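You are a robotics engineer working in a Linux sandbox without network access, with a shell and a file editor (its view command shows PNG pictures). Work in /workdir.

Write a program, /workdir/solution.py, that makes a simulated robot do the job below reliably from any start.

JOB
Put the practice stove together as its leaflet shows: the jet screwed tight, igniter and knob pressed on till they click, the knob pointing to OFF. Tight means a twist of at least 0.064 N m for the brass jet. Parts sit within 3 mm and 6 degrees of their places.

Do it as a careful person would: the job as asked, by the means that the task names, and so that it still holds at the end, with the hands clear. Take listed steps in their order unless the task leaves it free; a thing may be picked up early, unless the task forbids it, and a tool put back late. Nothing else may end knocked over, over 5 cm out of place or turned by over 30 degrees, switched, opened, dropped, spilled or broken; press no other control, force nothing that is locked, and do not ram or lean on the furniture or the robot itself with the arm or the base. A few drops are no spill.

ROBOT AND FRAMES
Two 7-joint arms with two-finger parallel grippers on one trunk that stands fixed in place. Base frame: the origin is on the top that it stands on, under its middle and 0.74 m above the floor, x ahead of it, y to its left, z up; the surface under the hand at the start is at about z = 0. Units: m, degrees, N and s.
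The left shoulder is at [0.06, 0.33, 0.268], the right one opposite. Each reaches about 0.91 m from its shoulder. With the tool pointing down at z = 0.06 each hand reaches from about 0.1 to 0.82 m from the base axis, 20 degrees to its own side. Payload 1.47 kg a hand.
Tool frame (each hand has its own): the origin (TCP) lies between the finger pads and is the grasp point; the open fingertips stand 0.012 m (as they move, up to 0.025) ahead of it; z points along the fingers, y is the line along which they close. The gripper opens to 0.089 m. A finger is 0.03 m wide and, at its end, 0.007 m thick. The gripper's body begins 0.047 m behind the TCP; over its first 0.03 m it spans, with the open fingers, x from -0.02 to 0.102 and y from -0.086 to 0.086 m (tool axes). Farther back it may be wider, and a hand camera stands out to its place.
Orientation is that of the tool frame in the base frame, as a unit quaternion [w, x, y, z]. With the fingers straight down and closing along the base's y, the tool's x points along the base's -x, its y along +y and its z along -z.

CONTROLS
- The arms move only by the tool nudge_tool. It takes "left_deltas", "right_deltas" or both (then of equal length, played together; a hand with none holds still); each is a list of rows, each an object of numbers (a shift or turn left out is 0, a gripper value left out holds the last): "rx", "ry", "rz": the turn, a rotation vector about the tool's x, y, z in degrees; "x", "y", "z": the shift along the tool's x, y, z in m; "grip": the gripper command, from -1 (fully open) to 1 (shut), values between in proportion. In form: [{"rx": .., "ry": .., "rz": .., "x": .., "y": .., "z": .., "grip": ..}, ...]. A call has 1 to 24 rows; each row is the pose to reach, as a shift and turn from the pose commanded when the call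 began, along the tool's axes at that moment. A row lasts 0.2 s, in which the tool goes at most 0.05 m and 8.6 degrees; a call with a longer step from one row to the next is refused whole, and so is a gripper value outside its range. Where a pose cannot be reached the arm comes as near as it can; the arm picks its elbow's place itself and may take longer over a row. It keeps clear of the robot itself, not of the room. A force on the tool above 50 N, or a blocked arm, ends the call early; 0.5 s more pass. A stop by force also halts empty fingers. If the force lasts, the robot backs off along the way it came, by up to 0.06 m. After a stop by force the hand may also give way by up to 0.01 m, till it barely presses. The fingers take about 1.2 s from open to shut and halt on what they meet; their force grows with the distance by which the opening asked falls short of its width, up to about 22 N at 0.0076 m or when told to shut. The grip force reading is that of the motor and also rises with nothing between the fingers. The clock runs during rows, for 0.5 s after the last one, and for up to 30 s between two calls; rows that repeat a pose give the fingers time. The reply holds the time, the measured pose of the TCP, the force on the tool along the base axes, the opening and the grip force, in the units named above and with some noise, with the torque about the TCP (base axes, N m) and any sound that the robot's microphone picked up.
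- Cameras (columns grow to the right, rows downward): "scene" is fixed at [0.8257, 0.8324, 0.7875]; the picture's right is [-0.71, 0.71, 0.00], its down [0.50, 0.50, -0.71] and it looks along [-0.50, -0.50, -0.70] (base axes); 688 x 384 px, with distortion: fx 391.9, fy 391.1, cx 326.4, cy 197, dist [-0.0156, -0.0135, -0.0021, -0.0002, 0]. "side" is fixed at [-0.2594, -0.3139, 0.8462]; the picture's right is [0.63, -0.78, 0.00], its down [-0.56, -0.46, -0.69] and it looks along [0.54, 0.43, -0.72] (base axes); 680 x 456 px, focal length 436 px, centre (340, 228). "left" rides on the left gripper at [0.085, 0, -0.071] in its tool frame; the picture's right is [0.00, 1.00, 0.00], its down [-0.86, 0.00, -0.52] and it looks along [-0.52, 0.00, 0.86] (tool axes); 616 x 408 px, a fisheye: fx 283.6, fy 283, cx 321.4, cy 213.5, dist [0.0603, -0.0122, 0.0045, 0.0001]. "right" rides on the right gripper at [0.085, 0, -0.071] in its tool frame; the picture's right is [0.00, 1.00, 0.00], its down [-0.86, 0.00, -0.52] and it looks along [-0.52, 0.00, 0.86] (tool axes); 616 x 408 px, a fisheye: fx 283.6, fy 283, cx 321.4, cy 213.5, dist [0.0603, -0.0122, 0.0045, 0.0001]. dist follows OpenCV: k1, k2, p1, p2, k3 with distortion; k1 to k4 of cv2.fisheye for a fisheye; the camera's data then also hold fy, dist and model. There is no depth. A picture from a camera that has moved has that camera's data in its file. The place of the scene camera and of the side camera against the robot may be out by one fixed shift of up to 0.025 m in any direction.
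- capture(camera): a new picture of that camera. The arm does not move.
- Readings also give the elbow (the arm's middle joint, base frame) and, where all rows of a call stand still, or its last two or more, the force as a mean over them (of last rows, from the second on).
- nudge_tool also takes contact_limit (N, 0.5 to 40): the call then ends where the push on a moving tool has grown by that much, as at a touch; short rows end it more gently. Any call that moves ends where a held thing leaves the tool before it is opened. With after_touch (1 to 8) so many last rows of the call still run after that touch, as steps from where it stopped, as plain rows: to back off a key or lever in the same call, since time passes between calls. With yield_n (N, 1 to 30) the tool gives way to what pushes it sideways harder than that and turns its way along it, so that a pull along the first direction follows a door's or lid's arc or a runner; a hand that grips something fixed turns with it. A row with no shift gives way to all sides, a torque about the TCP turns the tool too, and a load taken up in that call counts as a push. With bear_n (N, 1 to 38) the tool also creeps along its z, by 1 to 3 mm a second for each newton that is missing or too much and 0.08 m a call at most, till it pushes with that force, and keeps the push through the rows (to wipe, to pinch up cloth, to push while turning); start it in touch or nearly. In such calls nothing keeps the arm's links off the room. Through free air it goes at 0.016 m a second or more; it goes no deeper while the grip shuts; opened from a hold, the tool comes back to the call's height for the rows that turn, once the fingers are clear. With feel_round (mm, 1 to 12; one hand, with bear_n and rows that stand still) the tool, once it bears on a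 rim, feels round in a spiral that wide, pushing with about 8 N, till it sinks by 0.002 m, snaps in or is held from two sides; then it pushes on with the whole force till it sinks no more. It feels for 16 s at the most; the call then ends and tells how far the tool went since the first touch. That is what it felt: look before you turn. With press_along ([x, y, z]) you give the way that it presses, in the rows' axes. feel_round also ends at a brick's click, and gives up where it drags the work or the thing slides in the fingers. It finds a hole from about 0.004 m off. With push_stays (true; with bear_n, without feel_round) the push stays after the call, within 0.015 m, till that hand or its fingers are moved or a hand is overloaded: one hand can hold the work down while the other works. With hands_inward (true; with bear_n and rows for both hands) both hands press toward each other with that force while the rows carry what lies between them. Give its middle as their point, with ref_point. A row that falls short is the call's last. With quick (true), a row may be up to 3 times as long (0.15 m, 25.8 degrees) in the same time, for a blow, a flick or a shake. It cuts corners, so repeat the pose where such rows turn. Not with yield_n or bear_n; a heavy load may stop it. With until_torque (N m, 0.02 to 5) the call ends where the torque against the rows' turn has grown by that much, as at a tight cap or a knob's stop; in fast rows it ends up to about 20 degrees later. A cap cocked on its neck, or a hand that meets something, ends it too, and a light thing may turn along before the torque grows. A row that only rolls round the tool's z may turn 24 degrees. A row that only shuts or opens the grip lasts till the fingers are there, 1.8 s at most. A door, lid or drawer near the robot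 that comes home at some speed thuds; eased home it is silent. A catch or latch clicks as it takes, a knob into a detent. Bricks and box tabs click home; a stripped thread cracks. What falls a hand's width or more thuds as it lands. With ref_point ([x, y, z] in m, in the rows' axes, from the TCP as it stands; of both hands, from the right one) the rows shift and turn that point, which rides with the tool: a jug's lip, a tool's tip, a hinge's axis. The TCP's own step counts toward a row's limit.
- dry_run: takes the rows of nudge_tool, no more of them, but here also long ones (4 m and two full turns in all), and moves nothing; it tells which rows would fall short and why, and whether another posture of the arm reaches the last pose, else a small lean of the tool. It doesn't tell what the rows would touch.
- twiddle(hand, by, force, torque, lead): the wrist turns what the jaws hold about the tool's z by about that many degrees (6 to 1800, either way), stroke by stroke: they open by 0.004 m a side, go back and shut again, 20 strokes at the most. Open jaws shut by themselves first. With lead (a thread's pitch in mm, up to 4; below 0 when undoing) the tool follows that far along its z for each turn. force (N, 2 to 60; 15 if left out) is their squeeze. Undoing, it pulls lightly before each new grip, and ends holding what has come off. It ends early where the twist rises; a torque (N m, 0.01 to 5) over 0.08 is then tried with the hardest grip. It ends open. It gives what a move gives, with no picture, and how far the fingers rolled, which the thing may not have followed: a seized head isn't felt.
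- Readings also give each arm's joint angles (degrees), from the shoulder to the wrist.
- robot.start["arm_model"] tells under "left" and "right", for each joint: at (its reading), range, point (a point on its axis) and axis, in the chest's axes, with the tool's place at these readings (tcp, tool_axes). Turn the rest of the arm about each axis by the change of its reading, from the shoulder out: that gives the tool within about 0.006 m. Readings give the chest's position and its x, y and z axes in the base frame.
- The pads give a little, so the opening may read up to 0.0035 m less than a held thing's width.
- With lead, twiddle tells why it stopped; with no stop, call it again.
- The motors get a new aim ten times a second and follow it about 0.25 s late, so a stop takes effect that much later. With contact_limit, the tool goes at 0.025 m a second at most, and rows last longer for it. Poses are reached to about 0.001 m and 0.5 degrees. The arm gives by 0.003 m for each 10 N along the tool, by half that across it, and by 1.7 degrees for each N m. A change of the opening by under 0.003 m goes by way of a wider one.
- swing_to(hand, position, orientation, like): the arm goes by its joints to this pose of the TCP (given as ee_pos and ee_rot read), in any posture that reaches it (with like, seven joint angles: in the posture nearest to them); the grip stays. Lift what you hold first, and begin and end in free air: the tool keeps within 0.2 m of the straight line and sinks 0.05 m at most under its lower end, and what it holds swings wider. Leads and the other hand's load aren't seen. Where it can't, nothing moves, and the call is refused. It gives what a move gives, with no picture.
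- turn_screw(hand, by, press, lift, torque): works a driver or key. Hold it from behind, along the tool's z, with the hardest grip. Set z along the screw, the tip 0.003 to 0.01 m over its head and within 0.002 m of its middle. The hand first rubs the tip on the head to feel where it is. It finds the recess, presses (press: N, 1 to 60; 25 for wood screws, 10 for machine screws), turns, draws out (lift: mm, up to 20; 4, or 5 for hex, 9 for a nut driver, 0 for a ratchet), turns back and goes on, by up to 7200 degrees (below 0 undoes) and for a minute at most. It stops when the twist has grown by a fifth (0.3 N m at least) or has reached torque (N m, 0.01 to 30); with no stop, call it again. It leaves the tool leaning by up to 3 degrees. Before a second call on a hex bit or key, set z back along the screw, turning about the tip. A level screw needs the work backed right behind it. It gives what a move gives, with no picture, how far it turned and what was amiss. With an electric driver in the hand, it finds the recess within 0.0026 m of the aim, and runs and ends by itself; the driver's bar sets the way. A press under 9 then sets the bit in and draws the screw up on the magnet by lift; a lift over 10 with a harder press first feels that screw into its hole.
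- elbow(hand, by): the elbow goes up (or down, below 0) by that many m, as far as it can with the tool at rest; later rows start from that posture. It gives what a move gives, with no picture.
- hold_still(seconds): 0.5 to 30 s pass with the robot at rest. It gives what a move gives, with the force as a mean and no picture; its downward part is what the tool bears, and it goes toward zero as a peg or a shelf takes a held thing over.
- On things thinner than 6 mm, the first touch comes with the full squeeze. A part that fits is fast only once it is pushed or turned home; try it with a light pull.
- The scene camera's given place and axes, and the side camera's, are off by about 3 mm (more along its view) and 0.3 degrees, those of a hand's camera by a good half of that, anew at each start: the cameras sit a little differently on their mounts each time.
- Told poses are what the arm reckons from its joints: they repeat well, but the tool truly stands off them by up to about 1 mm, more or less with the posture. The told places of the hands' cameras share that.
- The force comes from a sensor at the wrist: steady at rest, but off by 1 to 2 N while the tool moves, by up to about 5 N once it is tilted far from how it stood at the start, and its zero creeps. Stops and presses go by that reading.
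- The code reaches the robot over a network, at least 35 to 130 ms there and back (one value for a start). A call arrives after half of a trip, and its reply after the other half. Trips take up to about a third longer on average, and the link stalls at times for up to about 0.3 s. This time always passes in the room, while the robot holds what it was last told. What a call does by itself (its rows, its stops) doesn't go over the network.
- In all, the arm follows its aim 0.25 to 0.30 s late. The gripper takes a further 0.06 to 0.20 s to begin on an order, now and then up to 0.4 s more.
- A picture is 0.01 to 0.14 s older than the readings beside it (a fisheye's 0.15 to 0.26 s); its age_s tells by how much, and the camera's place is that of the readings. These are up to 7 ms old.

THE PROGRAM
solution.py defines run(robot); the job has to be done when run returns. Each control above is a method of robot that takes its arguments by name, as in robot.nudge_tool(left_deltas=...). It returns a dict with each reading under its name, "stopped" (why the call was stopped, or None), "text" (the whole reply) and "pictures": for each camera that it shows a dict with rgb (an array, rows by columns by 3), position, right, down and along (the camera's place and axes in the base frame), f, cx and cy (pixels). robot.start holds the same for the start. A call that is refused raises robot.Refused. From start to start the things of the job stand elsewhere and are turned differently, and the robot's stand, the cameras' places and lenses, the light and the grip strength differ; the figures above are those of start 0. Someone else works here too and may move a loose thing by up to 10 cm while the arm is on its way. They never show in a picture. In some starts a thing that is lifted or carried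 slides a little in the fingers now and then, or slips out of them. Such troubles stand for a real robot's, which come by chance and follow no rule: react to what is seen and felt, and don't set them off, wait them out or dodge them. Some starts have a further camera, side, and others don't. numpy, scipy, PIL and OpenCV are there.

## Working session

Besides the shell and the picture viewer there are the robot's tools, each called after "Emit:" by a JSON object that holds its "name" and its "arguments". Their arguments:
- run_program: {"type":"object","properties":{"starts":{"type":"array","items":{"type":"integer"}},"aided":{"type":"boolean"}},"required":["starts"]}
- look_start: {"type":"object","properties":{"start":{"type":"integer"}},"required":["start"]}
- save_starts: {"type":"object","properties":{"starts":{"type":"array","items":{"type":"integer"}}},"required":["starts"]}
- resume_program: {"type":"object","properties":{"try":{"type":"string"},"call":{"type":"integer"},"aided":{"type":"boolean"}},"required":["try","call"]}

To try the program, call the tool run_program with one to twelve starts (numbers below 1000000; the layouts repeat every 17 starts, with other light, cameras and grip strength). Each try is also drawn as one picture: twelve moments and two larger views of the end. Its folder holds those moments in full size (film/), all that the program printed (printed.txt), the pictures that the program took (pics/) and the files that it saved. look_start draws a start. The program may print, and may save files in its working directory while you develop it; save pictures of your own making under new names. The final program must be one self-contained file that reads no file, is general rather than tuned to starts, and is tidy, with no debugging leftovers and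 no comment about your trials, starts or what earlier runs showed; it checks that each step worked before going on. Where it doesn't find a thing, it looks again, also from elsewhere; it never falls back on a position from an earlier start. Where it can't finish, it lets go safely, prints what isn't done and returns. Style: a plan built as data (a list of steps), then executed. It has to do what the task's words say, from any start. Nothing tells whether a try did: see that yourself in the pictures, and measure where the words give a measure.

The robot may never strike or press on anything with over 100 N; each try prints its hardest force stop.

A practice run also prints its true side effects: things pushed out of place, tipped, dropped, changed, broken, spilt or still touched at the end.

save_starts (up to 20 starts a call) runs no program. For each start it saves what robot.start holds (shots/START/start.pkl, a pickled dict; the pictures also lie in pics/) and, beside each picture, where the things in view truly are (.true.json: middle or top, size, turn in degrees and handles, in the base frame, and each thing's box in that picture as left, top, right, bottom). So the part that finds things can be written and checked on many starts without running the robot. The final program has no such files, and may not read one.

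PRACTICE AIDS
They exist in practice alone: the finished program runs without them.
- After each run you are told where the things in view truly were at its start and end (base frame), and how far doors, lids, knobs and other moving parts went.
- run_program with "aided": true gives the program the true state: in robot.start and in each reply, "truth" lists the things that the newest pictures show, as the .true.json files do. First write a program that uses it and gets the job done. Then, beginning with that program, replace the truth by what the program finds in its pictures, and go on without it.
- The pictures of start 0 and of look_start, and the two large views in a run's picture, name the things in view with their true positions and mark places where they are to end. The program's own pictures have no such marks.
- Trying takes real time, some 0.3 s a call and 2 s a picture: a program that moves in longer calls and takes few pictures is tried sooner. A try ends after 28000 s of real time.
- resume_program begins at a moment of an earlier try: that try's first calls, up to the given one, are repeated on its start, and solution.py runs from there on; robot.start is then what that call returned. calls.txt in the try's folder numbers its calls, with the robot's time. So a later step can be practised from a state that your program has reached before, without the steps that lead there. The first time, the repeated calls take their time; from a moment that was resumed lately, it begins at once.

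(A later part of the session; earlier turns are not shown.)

```bash
cd /workdir; cat src/40_motion.py src/50_things.py
```

```text
# ---------------------------------------------------------------- moving the arms

ARM_MARGIN, TRUNK_MARGIN = 0.024, 0.018
JOINT_WEIGHTS = np.array([1, 1.5, 1, 1, 0.7, 0.7, 0.2])
NO_BALLS = np.zeros((0, 4))
LOWER_ARM = np.flatnonzero(ARM_BALLS[:, 0] <= 2)
FIRST_MOVING = np.flatnonzero(ARM_BALLS[:, 0] >= 2)[0]
FIRST_OUTER = np.flatnonzero(ARM_BALLS[:, 0] >= 5)[0]


class Trouble(Exception):
    """Something went wrong that another attempt may mend."""


class Refusal(Trouble):
    """The robot does not take a call."""


class Dropped(Trouble):
    """The held part has left the fingers, with the tool at about this pose."""

    def __init__(self, tool):
        super().__init__("it slipped out of the fingers")
        self.tool = tool


class Missing(Trouble):
    """The part does not lie as it was thought to."""


class OutOfReach(Missing):
    """No hand can get at the part."""


class Hopeless(Exception):
    """The job cannot be finished."""


# Besides the troubles, what a poor picture can make the geometry raise.
MISHAPS = (Trouble, ValueError, IndexError, cv2.error)


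def shortest_way(nodes, tolls, passable):
    """The cheapest chain of passable steps from the first posture to the second."""
    lengths = (norm((nodes[:, None] - nodes) * JOINT_WEIGHTS, axis=2) + 4) * (tolls[:, None] + tolls)
    checked = set()
    while True:
        distance, before = dijkstra(lengths, indices=0, return_predecessors=True)
        if not np.isfinite(distance[1]):
            return None
        path = [1]
        while path[0] != 0:
            path.insert(0, before[path[0]])
        for a, b in set(zip(path, path[1:])) - checked:
            checked.add((a, b))
            if not passable(nodes[a], nodes[b]):
                lengths[a, b] = lengths[b, a] = np.inf
        if np.isfinite(lengths[path[:-1], path[1:]]).all():
            return list(nodes[path[1:]])


def grow_together(ends, limits, passable):
    """Grows random trees of postures from both ends; returns the branches on which they meet."""
    chance, trees = np.random.default_rng(0), [[[end]] for end in ends]

    def extend(tree, aim, strides):
        branch = tree[np.argmin(norm((np.array([each[-1] for each in tree]) - aim) * JOINT_WEIGHTS, axis=1))]
        for _ in range(strides):
            node = branch[-1] + (aim - branch[-1]) * min(1, 15 / (norm((aim - branch[-1]) * JOINT_WEIGHTS) + 1e-9))
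            if np.allclose(branch[-1], aim) or not passable(branch[-1], node):
                break
            branch = branch + [node]
            tree.append(branch)
        return branch

    for _ in range(500):
        trees.sort(key=len)
        middle = ends[0] + chance.uniform() * (ends[1] - ends[0])
        first = extend(trees[0], np.clip(middle + chance.normal(0, 45, 7), *limits.T), 3)
        second = extend(trees[1], first[-1], 40)
        if np.allclose(first[-1], second[-1]):
            return np.array(first + second[:-1])
    return np.zeros((0, 7))


class Rig:
    """The robot, its newest readings and the things that its arms must keep clear of."""

    def __init__(self, robot):
        self.robot = robot
        self.now = dict(robot.start)
        self.solids, self.heard = {}, ""
        self.arms = [Arm(self, "left"), Arm(self, "right")]

    def call(self, control, **arguments):
        try:
            reply = getattr(self.robot, control)(**arguments)
        except self.robot.Refused as refusal:
            raise Refusal(f"{control} was refused: {refusal}") from refusal
        self.now.update(reply)
        self.heard += "".join(line for line in reply["text"].splitlines() if line.startswith("heard"))
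        return reply

    def obstacles(self, without=()):
        return [solid for name, group in self.solids.items() if name not in without for solid in group]


class Arm:
    def __init__(self, rig, name):
        self.rig, self.name = rig, name
        self.chain = Chain(rig.robot.start, name)
        self.mount_error, self.calibrated, self.balance = np.eye(4), False, None
        self.load, self.held_width, self.checked_at = NO_BALLS, None, self.pose
        self.side = np.sign(self.chain.shoulder[1])
        self.rest = np.array([-35.0, -35, 0, 135, 0, 80, -90])

    def reading(self, name):
        return np.array(self.rig.now[f"{self.name}_{name}"], float)

    @property
    def other(self):
        return next(arm for arm in self.rig.arms if arm is not self)

    @property
    def posture(self):
        return self.reading("joint angles")

    @property
    def opening(self):
        return float(np.clip(self.reading("opening"), 0, FULL_OPENING))

    @property
    def pose(self):
        return frame(self.reading("ee_pos"), Rotation.from_quat(np.roll(self.reading("ee_rot"), -1)).as_matrix())

    def tool_balls(self):
        return np.vstack([hand_balls(self.opening), self.load])

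    def take(self, load):
        """Notes that the fingers now hold a load, given as balls in the tool frame, or nothing."""
        self.load, self.held_width = (NO_BALLS, None) if load is None else (load, self.opening)

    def clearance(self, postures, tool_balls, obstacles, other_posture=None):
        """For each posture, the least gap to the obstacles and, beyond the margin it keeps, to the robot itself."""
        centres, radii = self.chain.balls(postures, tool_balls)
        others, other_radii = self.other.chain.balls(
            np.array([self.other.posture if other_posture is None else other_posture]), self.other.tool_balls())

        def between(first, first_radii, second, second_radii):
            squares = ((first ** 2).sum(-1)[:, :, None] + (second ** 2).sum(-1)[:, None]
                       - 2 * first @ second.transpose(0, 2, 1))
            return (np.sqrt(np.maximum(squares, 0)) - first_radii[:, None] - second_radii).min((1, 2))

        moving, moving_radii = centres[:, FIRST_MOVING:], radii[FIRST_MOVING:]
        outer, outer_radii = centres[:, FIRST_OUTER:], radii[FIRST_OUTER:]
        own = [between(moving, moving_radii, others, other_radii) - ARM_MARGIN,
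               between(outer, outer_radii, centres[:, LOWER_ARM], radii[LOWER_ARM]) - ARM_MARGIN,
               *((solid.distance(moving) - moving_radii).min(1) - TRUNK_MARGIN for solid in TRUNK)]
        fingers = 0.03 * (moving_radii < 0.009)
        return np.min([2 * np.min(own, axis=0), (moving[..., 2] - moving_radii + fingers).min(1),
                       *((solid.distance(moving) - moving_radii).min(1) for solid in obstacles)], axis=0)

    def awkwardness(self, postures):
        """Plain postures, with the elbow up and no joint near its limit, cost least."""
        near_limit = np.maximum(0, 1 - self.chain.play(postures) / 8) + np.maximum(0, np.abs(postures[:, 6]) - 135) / 25
        return (np.abs(postures[:, 2]) / 80 + np.abs(postures[:, 4]) / 120 + near_limit
                + np.maximum(0, 55 - postures[:, 3]) / 30 + np.maximum(0, postures[:, 3] - 166) / 6)

    def options(self, poses, tool_balls, obstacles, back_off=0.0, wrist=None):
        """Clear postures for the poses, best first, as (cost, index of the pose, posture).

        With back_off, the way up from the pose must be clear as well; the posture is that of its upper end.
        With wrist, the sixth joint has to bend to that side."""
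        centres = np.array([apply(pose, tool_balls[:, :3]) for pose in poses])
        gaps = np.array([centres[..., 2], *(solid.distance(centres) for solid in TRUNK + obstacles)])
        gaps = (gaps - tool_balls[:, 3]).min((0, 2))
        if gaps.max() < 0.002:
            return []
        postures, index = self.chain.postures_for(np.array(poses)[gaps >= 0.002])
        index = np.flatnonzero(gaps >= 0.002)[index]
        if wrist is not None:
            keep = postures[:, 5] * wrist > 0
            postures, index = postures[keep], index[keep]
        gap, cost = np.full(len(index), np.inf), np.zeros(len(index))
        for rise in np.linspace(0, back_off, 1 + int(np.ceil(back_off / 0.04))):
            if not len(index):
                return []
            raised = np.array([moved(poses[number], rise * UP) for number in index])
            postures, good = self.chain.solve(raised, postures, rounds=6)
            gap = np.minimum(gap, self.clearance(postures, tool_balls, obstacles, self.other.rest))
            cost = np.maximum(cost, self.awkwardness(postures))
            good &= gap > 0.002
            postures, index, gap, cost = postures[good], index[good], gap[good], cost[good]
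        cost += 3 * np.maximum(0, 1 - gap / 0.025) ** 2
        return [(cost[number], index[number], postures[number]) for number in np.argsort(cost)]

    def detours(self, start, goal):
        """Postures worth passing through: along the way at several heights, and round the shoulder higher up."""
        low, high = sorted(self.chain.pose(end)[2, 3] for end in (start, goal))
        poses, seeds = [], []
        for share, pull in [*itertools.product((0, 1), (0, -0.4)), *itertools.product((0.25, 0.5, 0.75), (0, 0.3))]:
            seed = start + share * (goal - start)
            pose = self.chain.pose(seed)
            pose[:2, 3] += pull * (self.chain.shoulder[:2] - pose[:2, 3])
            for height in (low, high, high + 0.05, high + 0.12, high + 0.22):
                poses.append(frame((*pose[:2, 3], height), pose[:3, :3]))
                seeds.append(seed)
        raised, good = self.chain.solve(np.array(poses), seeds, rounds=12)
        ring = [(bearing, lean, 0, bend, 0, 180 - lean - bend, end[6]) if end[5] > 0 else
                (bearing, lean, 0, bend, 165 * np.sign(end[4]), lean + bend - 180, end[6])
                for bearing in np.linspace(start[0], goal[0], 3) for lean, bend in ((-45, 140), (-15, 110))
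                for end in (start, goal)]
        return np.vstack([raised[good], ring])

    def route(self, start, goal, balls, obstacles, other_posture=None, low=False):
        """A short clear way by the joints to a posture, as a list of postures; None if none is found."""
        ends = np.array([start, goal])
        room = self.clearance(ends, balls, obstacles, other_posture) - 0.002

        def clear(postures):
            """Close to its ends the way may be as tight as these are."""
            away = norm(self.chain.points_at(postures)[:, None] - self.chain.points_at(ends), axis=2)
            needed = np.minimum(margin, (room + slope * away).min(1))
            return self.clearance(postures, balls, obstacles, other_posture) >= needed

        def passable(first, second):
            return clear(np.linspace(first, second, 3 + int(np.abs(first - second).max() / 2.5))).all()

        nodes = self.detours(*ends)
        for margin, slope, sought in ((0.025, 0.15, False), (0.014, 0.08, False), (0.012, 0.05, True)):
            if sought:
                nodes = grow_together(ends, self.chain.limits + (6, -6), passable)
            between = np.vstack([ends, nodes[clear(nodes)]]) if len(nodes) else ends
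            heights = self.chain.points_at(between)[:, 2] if low else np.ones(len(between))
            way = shortest_way(between, 0.05 + heights, passable)
            if way:
                return way
        return None

    def check(self, reply):
        way, self.checked_at = (self.pose - self.checked_at)[:3, 3], self.pose
        if self.held_width is not None and ("left the tool" in (reply["stopped"] or "")
                                            or self.opening < min(0.5 * self.held_width, self.held_width - 0.001)):
            raise Dropped(moved(self.pose, -way / 2))
        return reply

    def travel(self, goal):
        """Goes to a posture through free air; False if no way is found."""
        if np.abs(self.posture - goal).max() < 6 and norm((self.pose - self.chain.pose(goal))[:3, 3]) < 0.008:
            return True
        way = self.route(self.posture, goal, self.tool_balls(), self.rig.obstacles(), low=len(self.load))
        if way is None:
            return False
        for node in way:
            start = self.posture
            stride = (15, 15, 15, 15, 30, 30, 60) if len(self.load) else (45, 45, 45, 45, 45, 45, 360)
            shares = list(np.linspace(0, 1, 2 + int((np.abs(node - start) / stride).max()))[1:])
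            if start[5] * node[5] < 0:
                shares.append(start[5] / (start[5] - node[5]))
            for share in sorted(shares):
                posture = start + share * (node - start)
                pose = self.chain.pose(posture)
                try:
                    reply = self.rig.call("swing_to", hand=self.name, position=pose[:3, 3].tolist(),
                                          orientation=np.roll(Rotation.from_matrix(pose[:3, :3]).as_quat(), 1).tolist(),
                                          like=posture.tolist())
                except Refusal:
                    return False
                if self.check(reply)["stopped"]:
                    raise Trouble(f"the {self.name} arm was stopped on its way: {reply['stopped']}")
        return True

    def park(self):
        if np.abs(self.posture - self.rest).max() > 5 and not self.travel(self.rest):
            raise Trouble(f"the {self.name} arm finds no way to its rest")

    def go_to_any(self, poses):
        """Goes to the handiest of the poses; returns it, or None."""
        self.other.park()
        wrist = None if self.held_width is None else self.posture[5]
        options = self.options(poses, self.tool_balls(), self.rig.obstacles(), wrist=wrist)
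        options.sort(key=lambda option: option[0] + np.abs(option[2] - self.posture).max() / 150)
        for _, number, posture in options[:8]:
            if self.travel(posture):
                return poses[number]
        return None

    def rows_to(self, pose, step):
        change = inv(self.pose) @ pose
        change = np.r_[change[:3, 3], unspin(change[:3, :3])]
        count = min(int(np.ceil(max(norm(change[:3]) / step, norm(change[3:]) / 8, 0.01))), 24)
        return [dict(zip(("x", "y", "z", "rx", "ry", "rz"), (change * row / count).tolist()))
                for row in range(1, count + 1)]

    def nudge(self, rows, **how):
        return self.check(self.rig.call("nudge_tool", **{f"{self.name}_deltas": rows}, **how))

    def move(self, pose, step=0.02, **how):
        """Moves the tool in a straight line; True if it met something."""
        return bool(self.nudge(self.rows_to(pose, step), **how)["stopped"])

    def approach(self, pose):
        """Comes down to a grip, at the last along the fingers, and stops at a touch."""
        if norm(pose[:2, 2]) < 0.1 or not self.move(drawn_back(pose), 0.005, contact_limit=4):
            self.move(pose, 0.005, contact_limit=4)

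    def withdraw(self, rise):
        if norm(self.pose[:2, 2]) > 0.1:
            self.move(drawn_back(self.pose), 0.01)
        self.move(moved(self.pose, rise * UP), 0.01)

    def settle(self, pose):
        """Moves to a pose nearby as exactly as the arm can."""
        for _ in range(3):
            if self.move(pose, contact_limit=10):
                raise Trouble(f"the {self.name} hand met something")
            miss = inv(self.pose) @ pose
            if norm(miss[:3, 3]) < 0.00025 and norm(unspin(miss[:3, :3])) < 0.3:
                return
        if norm(miss[:3, 3]) > 0.002:
            raise Trouble(f"the {self.name} arm does not reach its aim")

    def set_opening(self, opening):
        if abs(self.opening - opening) > 0.001:
            self.nudge([{"grip": float(np.clip(1 - 2 * opening / FULL_OPENING, -1, 1))}])

    def look(self):
        self.check(self.rig.call("hold_still", seconds=0.5))
        return View(self.rig.call("capture", camera=self.name)["pictures"][self.name], self)


# ---------------------------------------------------------------- the things (shapes in mm)

MM = 0.001


def turned(*profile, tone=None, **how):
    return Piece(MM * lathe(*profile, count=48), tone, **how)


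def rim(radius, height, tone):
    return turned((radius, height), tone=tone, solid=False)


def under_rim(radius, height, key=False):
    return turned((radius, height), tone="any", solid=False, key=key, under=True)


def slab(xs, ys, zs, tone=None, **how):
    return Piece(MM * box(xs, ys, zs), tone, **how)


def prism(corners, ys, tone=None, **how):
    """A flat piece with these (x, z) corners."""
    return Piece(MM * np.array([(x, y, z) for x, z in corners for y in ys], float), tone, **how)


def placed(pose, piece):
    return replace(piece, points=apply(pose, piece.points))


def border(points, margin, height, count=20):
    """Even spots round the outline that the points have from above."""
    grown = (points[:, None, :2] + circle(margin, 0, count=16)[:, :2]).reshape(-1, 2)
    hull = cv2.convexHull(grown.astype(np.float32))[:, 0]
    hull = np.vstack([hull, hull[:1]])
    ends = np.r_[0, np.cumsum(norm(np.diff(hull, axis=0), axis=1))]
    along = np.linspace(0, ends[-1], count, endpoint=False)
    return np.c_[np.interp(along, ends, hull[:, 0]), np.interp(along, ends, hull[:, 1]), np.full(count, height)]


@dataclass
class Fixture:
    """A thing that stays where it is: the colours that spots on it show, its outlines, and the room it takes."""
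    name: str
    spots: list
    pieces: list
    blocks: list

    def solids(self, pose):
        return [Solid.block(pose @ place, *(MM * np.array(extent))) for place, extent in self.blocks]


# The stove's frame lies under the burner's middle; x runs from the spindle toward the OFF mark.
STOVE_HEIGHT = 0.07
STOVE_TOP = ((-112, 112), (-196, 112))
SOCKETS = [upright(yaw=45 + 90 * number) @ upright(0.112, z=STOVE_HEIGHT, yaw=180) for number in range(4)]
STOVE = Fixture(
    "stove",
    [("pale", MM * box((-100, -35, 35, 100), (-185, -120, -30, 30, 102), (70,))),
     ("black", np.array([apply(socket, (0, 0, 0.016)) for socket in SOCKETS])),
     ("not pale", border(MM * box(*STOVE_TOP, (0,)), 0.02, 0.05, 30))],
    [*(placed(socket, slab((-14.35, 14.35), (-8.35, 8.35), (0, 23.4), "dark", lowest=0.074)) for socket in SOCKETS),
     Piece(MM * np.array([(21.5, -150, 70), (29, -146, 70), (29, -154, 70)]), "red")],
    [(upright(), (*STOVE_TOP, (0, 70))), (upright(), ((-9, 9), (-224, -196), (20, 50))),
     *((socket, ((-14.4, 14.4), (-8.4, 8.4), (0, 23.4))) for socket in SOCKETS)])

# The leaflet's frame lies under the middle of its lower edge; it leans back along x.
LEAFLET_LEAN = frame(rotation=spin((0, 27, 0)))
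LEAFLET = Fixture(
    "leaflet",
    [("pale", apply(LEAFLET_LEAN, MM * box((0,), np.linspace(-200, 200, 6), (10, 100, 200, 288)))),
     ("not table", MM * np.r_[box((8,), np.linspace(-202, 202, 8), (0,)), box((70, 130, 185), (-202, 202), (0,))]),
     ("table", MM * box((-8,), np.linspace(-200, 200, 8), (0,))),
     ("table", MM * box((0, 30, 60), (-220, 220), (0,)))],
    [placed(LEAFLET_LEAN, slab((0,), (-210, 210), (0, 297), "light"))],
    [(LEAFLET_LEAN, ((0, 6), (-210, 210), (0, 297))), (upright(), ((0, 193), (-210, 210), (0, 4))),
     (upright(), ((100, 193), (-210, 210), (0, 200)))])

# Spots near the edge of the stove's top, where a level hand can stand a part up.
LEDGES = MM * np.r_[box((-88, 88), (-172, -125, 0), (70,)), box((-45, 45), (-172,), (70,)), [(0, 88, 70)]]

# The holder's x runs along the prongs' arms.
SLOTS = [frame((-0.026, y, 0.0085), spin((0, 1.5, 0))) for y in (-0.075, -0.025, 0.025, 0.075)]
HOLDER_BLOCKS = [((-45, 45), (-100, 100), (0, 8)), ((-45, -5), (-100, 100), (0, 36))]
HOLDER = Fixture(
    "prong holder",
    [("wood", MM * np.r_[box((0, 35), (-93, -50, 0, 50, 93), (8,)), box((-24,), (-93, -50, 0, 50, 93), (32,))]),
     ("not wood", border(MM * box((-45, 45), (-100, 100), (0,)), 0.012, 0.012))],
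    [slab(*block, "red") for block in HOLDER_BLOCKS], [(upright(), block) for block in HOLDER_BLOCKS])


@dataclass
class Hold:
    """The pads hold a part where it has this width: out from its axis by reach, with the fingertips at the
    height tips and the tool turned by one of the turns.

    A hold from the side has a pitch, goes deeper by depth, may stop the part short of its seat, and may be rolled."""
    width: float
    tips: float
    reach: float = 0.0
    turns: tuple = (0,)
    pitch: float = 0.0
    depth: float = 0.0
    short: float = 0.0
    roll: float = 0.0


@dataclass(eq=False)
class Part:
    """A loose part, in a frame at the middle of its foot.

    core holds points inside its material, bulk the drums (radius, height) and blocks that it fills, and bore the
    radius of its hole. It looks the same after a turn by symmetry degrees (0 if it is round); marks show its turn.
    The first of its holds serves to mount it, the others to fetch it out of a tight place, and its side_holds to
    take it where it has fallen over. rests are the ways it lies on a level top."""
    colour: str
    pieces: list
    core: np.ndarray
    bulk: list
    holds: list
    side_holds: list = field(default_factory=list)
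    rests: list = field(default_factory=lambda: [upright()])
    bore: float = 0.0
    symmetry: int = 0
    marks: list = field(default_factory=list)

    @property
    def corners(self):
        return np.vstack([piece.points for piece in self.pieces])

    @property
    def middle(self):
        return (self.corners.min(0) + self.corners.max(0)) / 2

    @property
    def radius(self):
        return norm(self.corners - self.middle, axis=1).max()

    @property
    def alike(self):
        return [upright(yaw=yaw) for yaw in range(0, 360, self.symmetry or 30)]

    def settled(self, pose):
        """Of the poses that look like this one, the one whose x points down the most."""
        yaw = np.degrees(np.arctan2(-pose[2, 1], -pose[2, 0])) if tilt_of(pose) > 10 else 0
        return pose @ upright(yaw=self.symmetry * round(yaw / self.symmetry) if self.symmetry else yaw)

    def yaws(self, rest, step):
        """The turns about the upright in which the resting part looks different."""
        return np.arange(0, 360 if tilt_of(rest) > 10 else self.symmetry or 1, step)

    def spots(self, rest, ground):
        """The colours that show on and round the part as it rests."""
        corners = apply(rest, self.corners)
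        height = np.ptp(corners[:, 2])
        margin = min(0.004 + 0.25 * height, 0.013)
        around = border(corners, margin, apply(rest, self.core)[:, 2].mean())
        if self.bore:
            around = np.r_[around, apply(rest, circle(self.bore - margin, height / 2, count=8))]
        return [(self.colour, apply(rest, self.core)), (ground, around),
                *((colour or ground, apply(rest, points)) for colour, points in self.marks)]

    def shell(self):
        """Points a little outside the part."""
        points = self.middle + (self.radius + 0.008) * np.random.default_rng(0).uniform(-1, 1, (6000, 3))
        gap = np.min([solid.distance(points) for solid in self.solids(upright())], axis=0)
        hole = circle(self.bore - 0.008, self.middle[2], count=8 if self.bore else 0)
        return np.r_[points[(gap > 0.004) & (gap < 0.008)][:36], hole]

    def solids(self, pose):
        return [(Solid.drum if len(each) == 2 else Solid.block)(pose, *(MM * np.array(each))) for each in self.bulk]

    def balls(self, tool):
        """Balls round the part in the frame of the tool that holds it."""
        points = np.unique(np.round(np.r_[self.corners, self.core] / 0.012) * 0.012, axis=0)
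        return np.c_[apply(inv(tool), points), np.full(len(points), 0.009)]

    def grips(self, holds, leans=(0,)):
        """Each hold with the tool's pose in the part's frame. A leaning tool holds near the pads' lower corner."""
        grips = []
        for hold, lean in itertools.product(holds, leans):
            aside = 0.0 if self.bore else np.clip(lean / 15, -1, 1) * 0.008
            depth = hold.depth - (FINGER_HALF_WIDTH - abs(aside)) * abs(np.sin(np.radians(lean)))
            leaning = (upright(z=depth, yaw=hold.roll) @ frame(rotation=spin((0, lean, 0)))
                       @ frame((aside, 0, -fingertip(hold.width))))
            grips += [(hold, alike @ tool_pose((hold.reach, 0, hold.tips), turn, hold.pitch) @ leaning)
                      for alike in self.alike for turn in hold.turns]
        centres, radii = HAND_BALLS[:, :3], HAND_BALLS[:, 3]
        return [(hold, grip) for hold, grip in grips
                if all((solid.distance(centres) > radii).all() for solid in self.solids(inv(grip)))]


def on_its_side(radius, middle):
    return frame((-middle, 0, radius), spin((0, 90, 0)))


ANY_TURN = tuple(range(0, 360, 15))
ACROSS = (90, -90)
IGNITER = Part(
    colour="white",
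    pieces=[turned((6.5, 0), (6.5, 11.4), (3.3, 27.9), tone="any"), turned((1, 27), (1, 34))],
    core=MM * lathe((3, 3), (3, 9), (2, 15), (0, 23), count=4),
    bulk=[(6.5, 34)],
    holds=[Hold(0.013, 0.007), Hold(0.013, 0.005, turns=(0, 15))],
    side_holds=[Hold(0.013, 0.0185, pitch=90, depth=0.0045)],
    rests=[upright(), on_its_side(0.0065, 0.012)])
JET = Part(
    colour="brass",
    pieces=[Piece(MM * np.r_[apply(upright(yaw=30), lathe((8, 0), (8, 10.6), count=6)), lathe((3.1, 16))], "any"),
            rim(3.1, 16, "light")],
    core=MM * lathe((4, 4), (3, 10), count=6),
    bulk=[(8, 16)],
    holds=[Hold(0.014, 0.003, turns=(90,)), Hold(0.015, 0.003, turns=(0, 15, 30, 45))],
    side_holds=[Hold(0.015, 0.0185, pitch=90, depth=0.005)],
    rests=[upright(), on_its_side(0.007, 0.007)],
    symmetry=60)
DRIP_RING = Part(
    colour="not table",
    pieces=[rim(88.5, 13.2, "any"), rim(86.3, 13.2, "dark"), rim(65.8, 3.1, "dark"), turned((86, 0), solid=False)],
    core=MM * lathe((72, 5), (83, 10), count=16),
    bulk=[(88.5, 13.2)],
    holds=[Hold(0.003, 0.006, 0.087, ACROSS)],
    bore=0.066)
CUP = Part(
    colour="grey",
    pieces=[turned((43.7, 0), (43.7, 23.6)), rim(43.7, 23.6, "any"), rim(36.3, 23.6, "any"), rim(13.9, 35.5, "any"),
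            rim(9.5, 35.5, "dark"), slab((40, 57.6), (8.3, 11.7), (0, 11.8), "any", key=True),
            slab((40, 57.6), (-11.7, -8.3), (0, 11.8), "any", key=True)],
    core=MM * lathe((40, 21), (25, 12), count=12),
    bulk=[(43.7, 23.6), (14, 35.5), ((40, 57.6), (-12, 12), (0, 12))],
    holds=[Hold(0.0275, 0.018, turns=range(90, 271, 30)), Hold(0.0275, 0.018, turns=ANY_TURN)],
    symmetry=360,
    marks=[("grey", MM * box((50, 53, 56), (-10, 10), (10,))), (None, MM * box((53, 57), (-19, 0, 19), (10,)))])
FLAME_RING = Part(
    colour="brass",
    pieces=[rim(45.8, 17.2, "any"), rim(30.2, 17.2, "any"), turned((35, 0), (45.8, 6), solid=False)],
    core=MM * lathe((34, 13), (42, 13), count=12),
    bulk=[(45.8, 17.2)],
    holds=[Hold(0.019, 0.009, 0.0365, ACROSS)],
    bore=0.03)
COVER = Part(
    colour="black",
    pieces=[turned((48.2, 5.8), (48.2, 9.5), tone="any"), rim(25.2, 9.7, "any"), turned((29, 0), solid=False)],
    core=MM * lathe((30, 8), (44, 8), count=12),
    bulk=[(48.2, 9.7)],
    holds=[Hold(0.028, 0.005, 0.034, ACROSS)],
    bore=0.025)
CROWN = Part(
    colour="brass",
    pieces=[turned((19.8, 0), (19.8, 22), tone="any"), rim(19.8, 22, "any"), rim(12.2, 22, "any")],
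    core=MM * lathe((16, 12), (16, 19), count=10),
    bulk=[(19.8, 22)],
    holds=[Hold(0.04, 0.014), Hold(0.04, 0.012, turns=(0, 15))],
    side_holds=[Hold(0.04, 0.021, pitch=90, depth=0.01)],
    rests=[upright(), on_its_side(0.0198, 0.011)])
CAP = Part(
    colour="black",
    pieces=[turned((21.5, 5.7), (21.5, 10.5), (10, 13), tone="dark"), turned((11, 0), solid=False)],
    core=MM * lathe((8, 8), (17, 8), count=10),
    bulk=[(21.5, 13)],
    holds=[Hold(0.043, 0.004), Hold(0.043, 0.004, turns=(0, 15))])
PRONG = Part(
    colour="black",
    pieces=[prism([(-10, 0), (10, 0), (10, 73.3), (-4, 73.3), (-10, 66.6)], (-5, 5), "dark"),
            prism([(0, 50.8), (72.4, 66.9), (72.4, 73.3), (0, 73.3)], (-5, 5), "dark")],
    core=MM * np.r_[box((-5, 5), (0,), (5, 39, 52, 65)), box(np.linspace(16, 70, 6), (0,), (69.5,))],
    bulk=[((-10, 10), (-5, 5), (0, 73.3)), ((0, 72.4), (-5, 5), (51, 73.3))],
    holds=[Hold(0.01, 0.045, 0.008, (0, 180)),
           *(Hold(0.01, 0.066, 0.045, (0, 180), pitch, 0.013) for pitch in range(-90, 91, 30)),
           *(Hold(width, z, x, ACROSS, pitch, 0.004, roll=roll) for pitch in (90, -90) for width, z, x, roll
             in ((0.02, 0.005, 0, 0), (0.02, 0.02, 0, 0), (0.02, 0.035, 0, 0), (0.017, 0.065, 0.038, 90),
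                 (0.012, 0.067, 0.062, 90)))],
    side_holds=[*(Hold(0.01, 0.059, 0.012, (0, 180), pitch, 0.013) for pitch in range(-90, 91, 15)),
                Hold(0.02, 0.0228, 0, ACROSS, -45, -0.0086), Hold(0.02, 0.0288, 0, ACROSS, -60, -0.0035, 0.004),
                Hold(0.02, 0.0288, 0, ACROSS, 60, -0.0035, 0.004), Hold(0.02, 0.033, 0, ACROSS, 90, 0.0045, 0.008)],
    rests=[frame((-0.045, 0, 0.0073), spin((0, 47, 0))), frame((0.037, 0, 0.01), spin((0, -90, 0))),
           *(frame((-0.02, side * 0.05, 0.005), spin((side * 90, 0, 0))) for side in (1, -1))],
    symmetry=360)
KNOB = Part(
    colour="red",
    pieces=[turned((18.9, 0), (18.9, 7.9), tone="red"),
            prism([(-17.7, 6), (17.7, 6), (17.7, 24.4), (15.5, 26.9), (-15.5, 26.9), (-17.7, 24.4)],
                  (-5.9, 5.9), "red"),
            slab((2.7, 15.9), (-1.7, 1.7), (26.9,), "light", solid=False, key=True)],
    core=MM * np.r_[circle(14, 5, count=10), box((-14, -7), (-3, 3), (24,))],
    bulk=[(18.9, 26.9)],
    holds=[Hold(0.013, 0.013, turns=(0, 180)), Hold(0.0378, 0.002, turns=ANY_TURN)],
    side_holds=[Hold(0.0378, 0.0185, 0, ANY_TURN, 90, 0.008)],
    symmetry=360,
    marks=[("lightest", MM * box((6, 10, 14), (0,), (27,)))])
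```

```bash
cd /workdir; cat src/60_bench.py
```

```text
# ---------------------------------------------------------------- keeping track of the things

TABLE_MIDDLE, TABLE_HALF = (0.3, 0.05), (0.6, 0.85)
# Where each hand's camera looks straight down from: x, y toward the hand's own side, height.
FIRST_LOOKOUTS = [(0.2, 0.52, 0.42), (0.5, 0.42, 0.46), (0.46, 0.12, 0.46), (0.2, 0.1, 0.42)]
OTHER_LOOKOUTS = [(0.02, 0.6, 0.34), (0.33, 0.62, 0.34), (0.58, 0.5, 0.42), (0.35, 0.3, 0.34), (0.42, 0.0, 0.42),
                  (0.14, 0.05, 0.34)]


class Bench:
    """Where the things are, as far as the hands' cameras have shown.

    rough names the parts that were only seen from afar, doubts holds where to look for those that must be found
    anew, and seated the seat of each step that is done."""

    def __init__(self, rig, steps):
        self.rig, self.steps, self.prongs = rig, steps, [step for step in steps if step.part is PRONG]
        self.poses, self.rough, self.doubts, self.seated = {}, set(), {}, {}
        self.table_edges = self.bare_spots = self.bare_room = None

    @property
    def stove(self):
        return self.poses[STOVE.name]

    def note(self, name, shape, pose):
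        self.poses[name], self.rig.solids[name] = pose, shape.solids(pose)
        if shape is STOVE:
            for step, seat in self.seated.items():
                self.note(step.name, step.part, pose @ seat)
        if shape is HOLDER:
            for step, slot in zip(self.prongs, SLOTS):
                if step.name in self.rough:
                    self.note(step.name, PRONG, pose @ slot)

    def forget(self, name):
        self.rig.solids.pop(name, None)
        self.rough.discard(name)
        return self.poses.pop(name, None)

    def doubt(self, step, pose):
        """Notes that the part is to be looked for on whatever lies under this pose."""
        place = apply(pose, step.part.middle)
        over_stove = self.rig.solids[STOVE.name][0].distance(place * (1, 1, 0)) <= 0
        self.doubts[step.name] = np.r_[place[:2], min(place[2], 0.11 if over_stove else 0.03)]

    def fixtures(self, which=(STOVE, LEAFLET, HOLDER)):
        return [solid for fixture in which for solid in self.rig.solids.get(fixture.name, [])]

    def free(self, points, margin=0.004, without=()):
        """Which of the points lie clear of all known things."""
        return np.min([solid.distance(points) for solid in TRUNK + self.rig.obstacles(without)], axis=0) > margin

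    def relief(self, grid):
        """The height of the known things that a part could come to rest on."""
        return np.max([(solid.distance(grid + solid.pose[2, 3] * UP) < 0.008) * (solid.pose[2, 3] + solid.half[2])
                       for solid in self.rig.obstacles([LEAFLET.name])], axis=0)

    def on_table(self, points):
        return (points[..., :2] @ self.table_edges[:, :2].T + self.table_edges[:, 2]).max(-1) < 0.02

    def seats(self, step):
        """The step's seats that no other part of the same kind has taken."""
        taken = [seat for other, seat in self.seated.items() if other.part is step.part]
        return [self.stove @ seat for seat in step.seats if all(apart(seat, other) > 0.015 for other in taken)]

    def ledges(self, step):
        spots = apply(self.stove, LEDGES)
        things = [solid for other in self.seated for solid in self.rig.solids[other.name]]
        return [spot for spot in spots if all(solid.distance(spot) > step.part.radius + 0.01 for solid in things)]

    def clear_spots(self, step, near):
        """Free places on the table that one of the hands reaches with ease, the nearest first."""
        radius = step.part.radius
        spots = self.bare_spots[(self.bare_room > radius + 0.02)
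                                & self.free(self.bare_spots + 0.02 * UP, radius + 0.06, [step.name])]
        reach = np.min([norm(spots[:, :2] - arm.chain.shoulder[:2], axis=1) for arm in self.rig.arms], axis=0)
        spots = spots[(reach > 0.24) & (reach < 0.5) & (spots[:, 0] > 0.1)]
        chosen = []
        for spot in spots[np.argsort(norm(spots - near, axis=1))]:
            if len(chosen) < 6 and all(norm(spot - other) > 0.07 for other in chosen):
                chosen.append(spot)
        return chosen

    # Taking pictures

    def look_over(self, lookouts):
        views = []
        for arm in self.rig.arms:
            arm.set_opening(FULL_OPENING)
            for x, y, height in lookouts:
                if arm.go_to_any([camera_aimed(np.array([x, y * arm.side, 0]), height, yaw, 31)
                                  for yaw in range(0, 360, 30)]) is not None:
                    views.append(arm.look())
        return views

    def look_round(self, target, distance, count, arm=None):
        """Views of a point from several sides, by this arm or the nearer one, and by the other if need be."""
        views, arm = [], arm or min(self.rig.arms, key=lambda arm: norm((arm.chain.shoulder - target)[:2]))
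        for arm in (arm, arm.other):
            first = yaw_of(arm.pose) + 180
            arm.set_opening(FULL_OPENING)
            for side in (0, 120, -120)[:count]:
                for slack, farther in ((15, 0), (45, 0.06), (90, 0.14)):
                    if arm.go_to_any([camera_aimed(target, distance + farther, first + side + turn, pitch)
                                      for turn in (0, -slack, slack) for pitch in (0, farther * 200)]) is not None:
                        views.append(arm.look())
                        break
            if len(views) >= min(count, 2):
                return views
        raise Trouble("neither hand gets a view of the place")

    # The first look at everything

    def survey(self):
        """Finds the fixtures, sets both hands' cameras by the stove, and finds the parts."""
        self.rig.solids["unknown"] = [Solid.block(upright(), (0.25, 1), (-1, 1), (0, 0.27))]
        self.rig.call("nudge_tool", **{f"{arm.name}_deltas": arm.rows_to(moved(arm.pose, 0.05 * UP), 0.02)
                                       for arm in self.rig.arms})
        views, self.rough = self.look_over(FIRST_LOOKOUTS), {step.name for step in self.prongs}
        for fixture in (STOVE, LEAFLET, HOLDER):
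            if not self.find_fixture(fixture, views):
                views += self.look_over(OTHER_LOOKOUTS)
                if not self.find_fixture(fixture, views):
                    raise Hopeless(f"the {fixture.name} is not to be seen")
        self.forget("unknown")
        for arm in reversed(self.rig.arms):
            self.calibrate(arm)
        for fixture in (LEAFLET, HOLDER):
            self.find_fixture(fixture, views)
        table = Overhead(views, [view.depth(self.rig.obstacles()) for view in views], TABLE_MIDDLE, TABLE_HALF, 0.003)
        room = table.cell * ndimage.distance_transform_edt(table.layer("table", 0) > 0.5)
        self.table_edges = ConvexHull(table.grid[room > 0.02][:, :2]).equations
        self.bare_spots, self.bare_room = table.grid[::10, ::10].reshape(-1, 3), room[::10, ::10].ravel()
        on_table = self.on_table(table.grid)
        for step in sorted(self.steps, key=lambda step: -step.part.radius):
            if step.name not in self.poses:
                score, pose = table.best(step.part.spots(upright(), "table")[:2], (0,),
                                         on_table & self.free(table.grid + 0.01 * UP))
                if score > 0.45:
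                    self.note(step.name, step.part, pose)
                    if step.part.marks:
                        self.doubt(step, pose)
        self.rough = set(self.poses)

    def find_fixture(self, fixture, views):
        before = self.forget(fixture.name)
        depths = [view.depth(self.fixtures()) for view in views]
        score, pose = Overhead(views, depths, TABLE_MIDDLE, TABLE_HALF, 0.006).best(fixture.spots, range(0, 360, 3))
        found = fit(views, depths, fixture.pieces, pose, (0.005, 0.005, 0, 0, 0, 2))
        seen = score * found.support > 0.05
        if seen or before is not None:
            self.note(fixture.name, fixture, found.pose if seen else before)
        return seen

    def calibrate(self, arm):
        """Measures how the camera sits on the hand, from views of the stove with the hand turned."""
        burner = apply(self.stove, (0, 0, STOVE_HEIGHT))
        views = self.look_round(burner, 0.24, 3, arm) + self.look_round(burner, 0.17, 1, arm)
        views = [view for view in views if view.arm is arm]
        change, support, *_ = solve_outlines(
            views, [view.depth() for view in views], STOVE.pieces,
            lambda change: [inv(view.told @ nudged(change[6:])) @ self.stove @ nudged(change) for view in views],
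            (0.004, 0.004, 0, 0.1, 0.1, 2, 0.002, 0.002, 0.002, 0.2, 0.2, 0.2), 10)
        if support < 0.6:
            raise Trouble(f"the {arm.name} camera does not show the stove where it should be")
        arm.mount_error, arm.calibrated = nudged(change[6:]), True
        self.note(STOVE.name, STOVE, self.stove @ upright(*change[:2], yaw=change[5]))

    # Measuring things whose place is about known

    def silhouettes(self, view, steps):
        """The pixels that these parts cover."""
        return view.fill([apply(self.poses[step.name], piece.points) for step in steps if step.name in self.poses
                          for piece in step.part.pieces], np.eye(4), 2)

    def sight_stove(self, views, held=False):
        prongs = [step for step in self.prongs if step in self.seated]
        depths = [view.depth(masked=self.silhouettes(view, prongs) | held) for view in views]
        found = fit(views, depths, STOVE.pieces, self.stove, (0.0007, 0.0007, 0, 0, 0, 0.2), 5)
        if found.support > 0.8 and found.count > 60:
            self.note(STOVE.name, STOVE, found.pose)

    def sight_holder(self, view):
        pose = self.poses[HOLDER.name]
        depth = view.depth(self.fixtures((STOVE, LEAFLET)), self.silhouettes(view, self.prongs))
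        found = fit([view], [depth], HOLDER.pieces, pose, (0.004, 0.004, 0, 0, 0, 2), 10)
        if found.support > 0.7 and found.count > 100:
            self.note(HOLDER.name, HOLDER, found.pose)
        else:
            self.find_fixture(HOLDER, self.look_round(pose[:3, 3], 0.33, 3))

    def lay_on(self, step, views, depths, pose, spread):
        """Lays the part's outlines on the views; shifts and turns count along the base's axes."""
        part, pieces = step.part, step.part.pieces
        if part is PRONG and tilt_of(pose) < 20:
            pieces = [replace(piece, lowest=0.03) for piece in pieces]
        if part is CAP and norm((pose - self.stove @ step.seats[0])[:3, 3]) < 0.005:
            pieces = [rim(21.5, 10.6, "light")]
        about = upright(*apply(pose, part.core.mean(0)))
        return max((fit(views, depths, pieces, pose @ upright(yaw=turn), spread, about=about)
                    for turn in ((0, 20, 40) if part is JET else (0,))), key=lambda found: found.support)

    def tinted(self, step, views, depths, pose):
        """The share of the part, as far as it is in view, that shows its colour."""
        tints = np.concatenate([view.tints(step.part.colour, apply(pose, step.part.core), depth)
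                                for view, depth in zip(views, depths)])
        return tints.mean() if len(tints) > 3 else 0.5

    def sight(self, step, view):
        """Notes the exact place of a part that was seen from afar; False if it isn't about there."""
        part, pose = step.part, self.poses[step.name]
        if part is PRONG:
            self.sight_holder(view)
        else:
            overhead = Overhead([view], [view.depth(self.fixtures())], pose[:2, 3], [part.radius + 0.05] * 2, 0.001)
            score, place = overhead.best(part.spots(upright(), "table"), part.yaws(upright(), 6),
                                         norm(overhead.grid[..., :2] - pose[:2, 3], axis=-1) < 0.018)
            if score > 0.45:
                self.note(step.name, part, place)
        self.rough.discard(step.name)
        return self.refine(step, view)

    def refine(self, step, view):
        """Corrects the part's place by a close view; False if the view shows that it isn't there."""
        pose, depths = self.poses[step.name], [view.depth(self.fixtures())]
        spread = (0.002, 0.002, 0, 0, 0, 4 if step.part.symmetry or tilt_of(pose) > 10 else 0)
        found = self.lay_on(step, [view], depths, pose, spread)
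        if found.support > 0.5 and found.count > 20:
            self.note(step.name, step.part, found.pose)
        return self.tinted(step, [view], depths, self.poses[step.name]) >= 0.5

    def sits_right(self, step, seat, arm, sides, lenience):
        """Whether views from several sides show the part in its seat, within the step's slack times lenience."""
        part = step.part
        views = self.look_round(apply(self.stove @ seat, part.core.mean(0)), 0.17, sides, arm)
        self.sight_stove(views)
        depths = [view.depth(self.fixtures()) for view in views]
        spread = (0.002, 0.002, 0.002, 3, 3, 3 if part.symmetry else 0)
        found = self.lay_on(step, views, depths, self.stove @ seat, spread)
        off = inv(self.stove @ seat) @ found.pose
        shift = apply(off, part.middle) - part.middle
        misses = (norm(shift[:2]), abs(shift[2]), max(tilt_of(off), abs(yaw_of(off)) if part.symmetry else 0))
        return (min(found.support, found.key_support) > 0.35 and self.tinted(step, views, depths, found.pose) > 0.3
                and np.all(np.divide(misses, step.slack) < lenience))

    # Finding a part that may lie anywhere and any way up

    def colour_depths(self, step, views):
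        """The views' depths, without the other parts that have this one's colour."""
        others = [other for other in self.steps if other is not step and other.part.colour == step.part.colour]
        return [view.depth(self.fixtures(), self.silhouettes(view, others)) for view in views]

    def guesses(self, step, views, middle, half, cell):
        """Likely poses of the part, as (score, pose, whether it rests flat); only a near search tries all ways up."""
        part, found = step.part, []
        overhead = Overhead(views, self.colour_depths(step, views), middle, half, cell)
        on_table = self.on_table(overhead.grid)
        on_stove = self.rig.solids[STOVE.name][0].distance(overhead.grid + 0.01 * UP) < 0
        for height, ground, allowed in ((0, "table", on_table), (STOVE_HEIGHT, "pale", on_stove)):
            allowed = allowed & self.free(overhead.grid + (height + 0.01) * UP)
            for rest in part.rests if allowed.any() else ():
                yaws = part.yaws(rest, 2000 * cell + 3)
                score, place = overhead.best(part.spots(rest, ground), yaws, allowed, height)
                found.append((score, place @ rest, True))
        if max(half) < 0.3:
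            relief = self.relief(overhead.grid)
            for score, pose in overhead.tumble(part.colour, part.core, part.shell(), on_table, relief)[:60]:
                if all(flat or norm(apply(pose, part.middle) - apply(other, part.middle)) > 0.008
                       or norm((pose - other)[:3, 2]) > 0.4 for _, other, flat in found):
                    found.append((score, pose, False))
        return sorted((guess for guess in found if guess[0] > 0.2), key=lambda guess: -guess[0])

    def turned_right(self, part, views, depths, found):
        """The fit of a nearly round part, turned about its axis to where its key pieces show best."""
        if not part.marks or found.key_support > 0.6:
            return found
        pieces = [piece if piece.key else replace(piece, tone=None) for piece in part.pieces]
        best = max((fit(views, depths, pieces, found.pose @ upright(yaw=yaw), (0, 0, 0, 0, 0, 5), 4)
                    for yaw in range(0, 360, 10)), key=lambda each: each.support * min(1, each.count / 30))
        return replace(found, pose=best.pose, key_support=best.key_support)

    def recognise(self, step, views, place):
        """Notes the part's whole pose if close views show it near this place; plain ways of lying count as likelier."""
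        part = step.part
        depths = [view.depth(self.fixtures()) for view in views]
        cell = min(0.001 + part.radius / 50, 0.003)
        guesses = self.guesses(step, views, place[:2], [part.radius + 0.045] * 2, cell)
        guesses = [guess for rank, guess in enumerate(guesses) if rank < 8 or guess[2]]
        guesses += [(1, seat, True) for seat in self.seats(step) if norm((seat[:3, 3] - place)) < 0.07]
        found = []
        for _, pose, flat in guesses:
            for spread, bonus in [((0.003, 0.003, 0.003, 6, 6, 6), 0), ((0.003, 0.003, 0, 0, 0, 6), 0.06)][:1 + flat]:
                each = self.lay_on(step, views, depths, pose, spread)
                merit = each.support * self.tinted(step, views, depths, each.pose) * min(1, each.count / 40)
                merit *= min(1, 0.5 + each.key_support)
                if norm((apply(each.pose, part.middle) - place)[:2]) < 0.07:
                    found.append((merit + bonus - 0.1 * (tilt_of(each.pose) > 130), each))
        merit, best = max(found, key=lambda each: each[0], default=(0, None))
        if merit > 0.4:
            self.note(step.name, part, part.settled(self.turned_right(part, views, depths, best).pose))
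        return step.name in self.poses

    def close_in(self, step, place):
        """Looks for the part from close by, and follows what those views show."""
        for _ in range(3):
            views = self.look_round(place, 0.18 + step.part.radius / 2, 3)
            self.forget(step.name)
            if self.recognise(step, views, place):
                return True
            guesses = self.guesses(step, views, place[:2], (0.22, 0.22), 0.003)
            if not guesses or guesses[0][0] < 0.4:
                return False
            place = apply(guesses[0][1], step.part.middle)
        return False

    def search(self, step, near):
        """Looks for a part round the place where it was last, then over the whole table."""
        if near is not None and self.close_in(step, near):
            return
        for lookouts in (OTHER_LOOKOUTS, FIRST_LOOKOUTS):
            views = self.look_over(lookouts)
            guesses = self.guesses(step, views, TABLE_MIDDLE, TABLE_HALF, 0.003)[:1]
            for fixture in (STOVE, HOLDER):
                guesses += self.guesses(step, views, self.poses[fixture.name][:2, 3], (0.22, 0.22), 0.003)[:1]
            for _, pose, _ in sorted(guesses, key=lambda guess: -guess[0]):
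                if self.close_in(step, apply(pose, step.part.middle)):
                    return
        raise Hopeless(f"the {step.name} is not to be seen")

    def locate(self, step):
        if step.name in self.doubts or step.name not in self.poses:
            self.search(step, self.doubts.get(step.name))
            self.doubts.pop(step.name, None)
```

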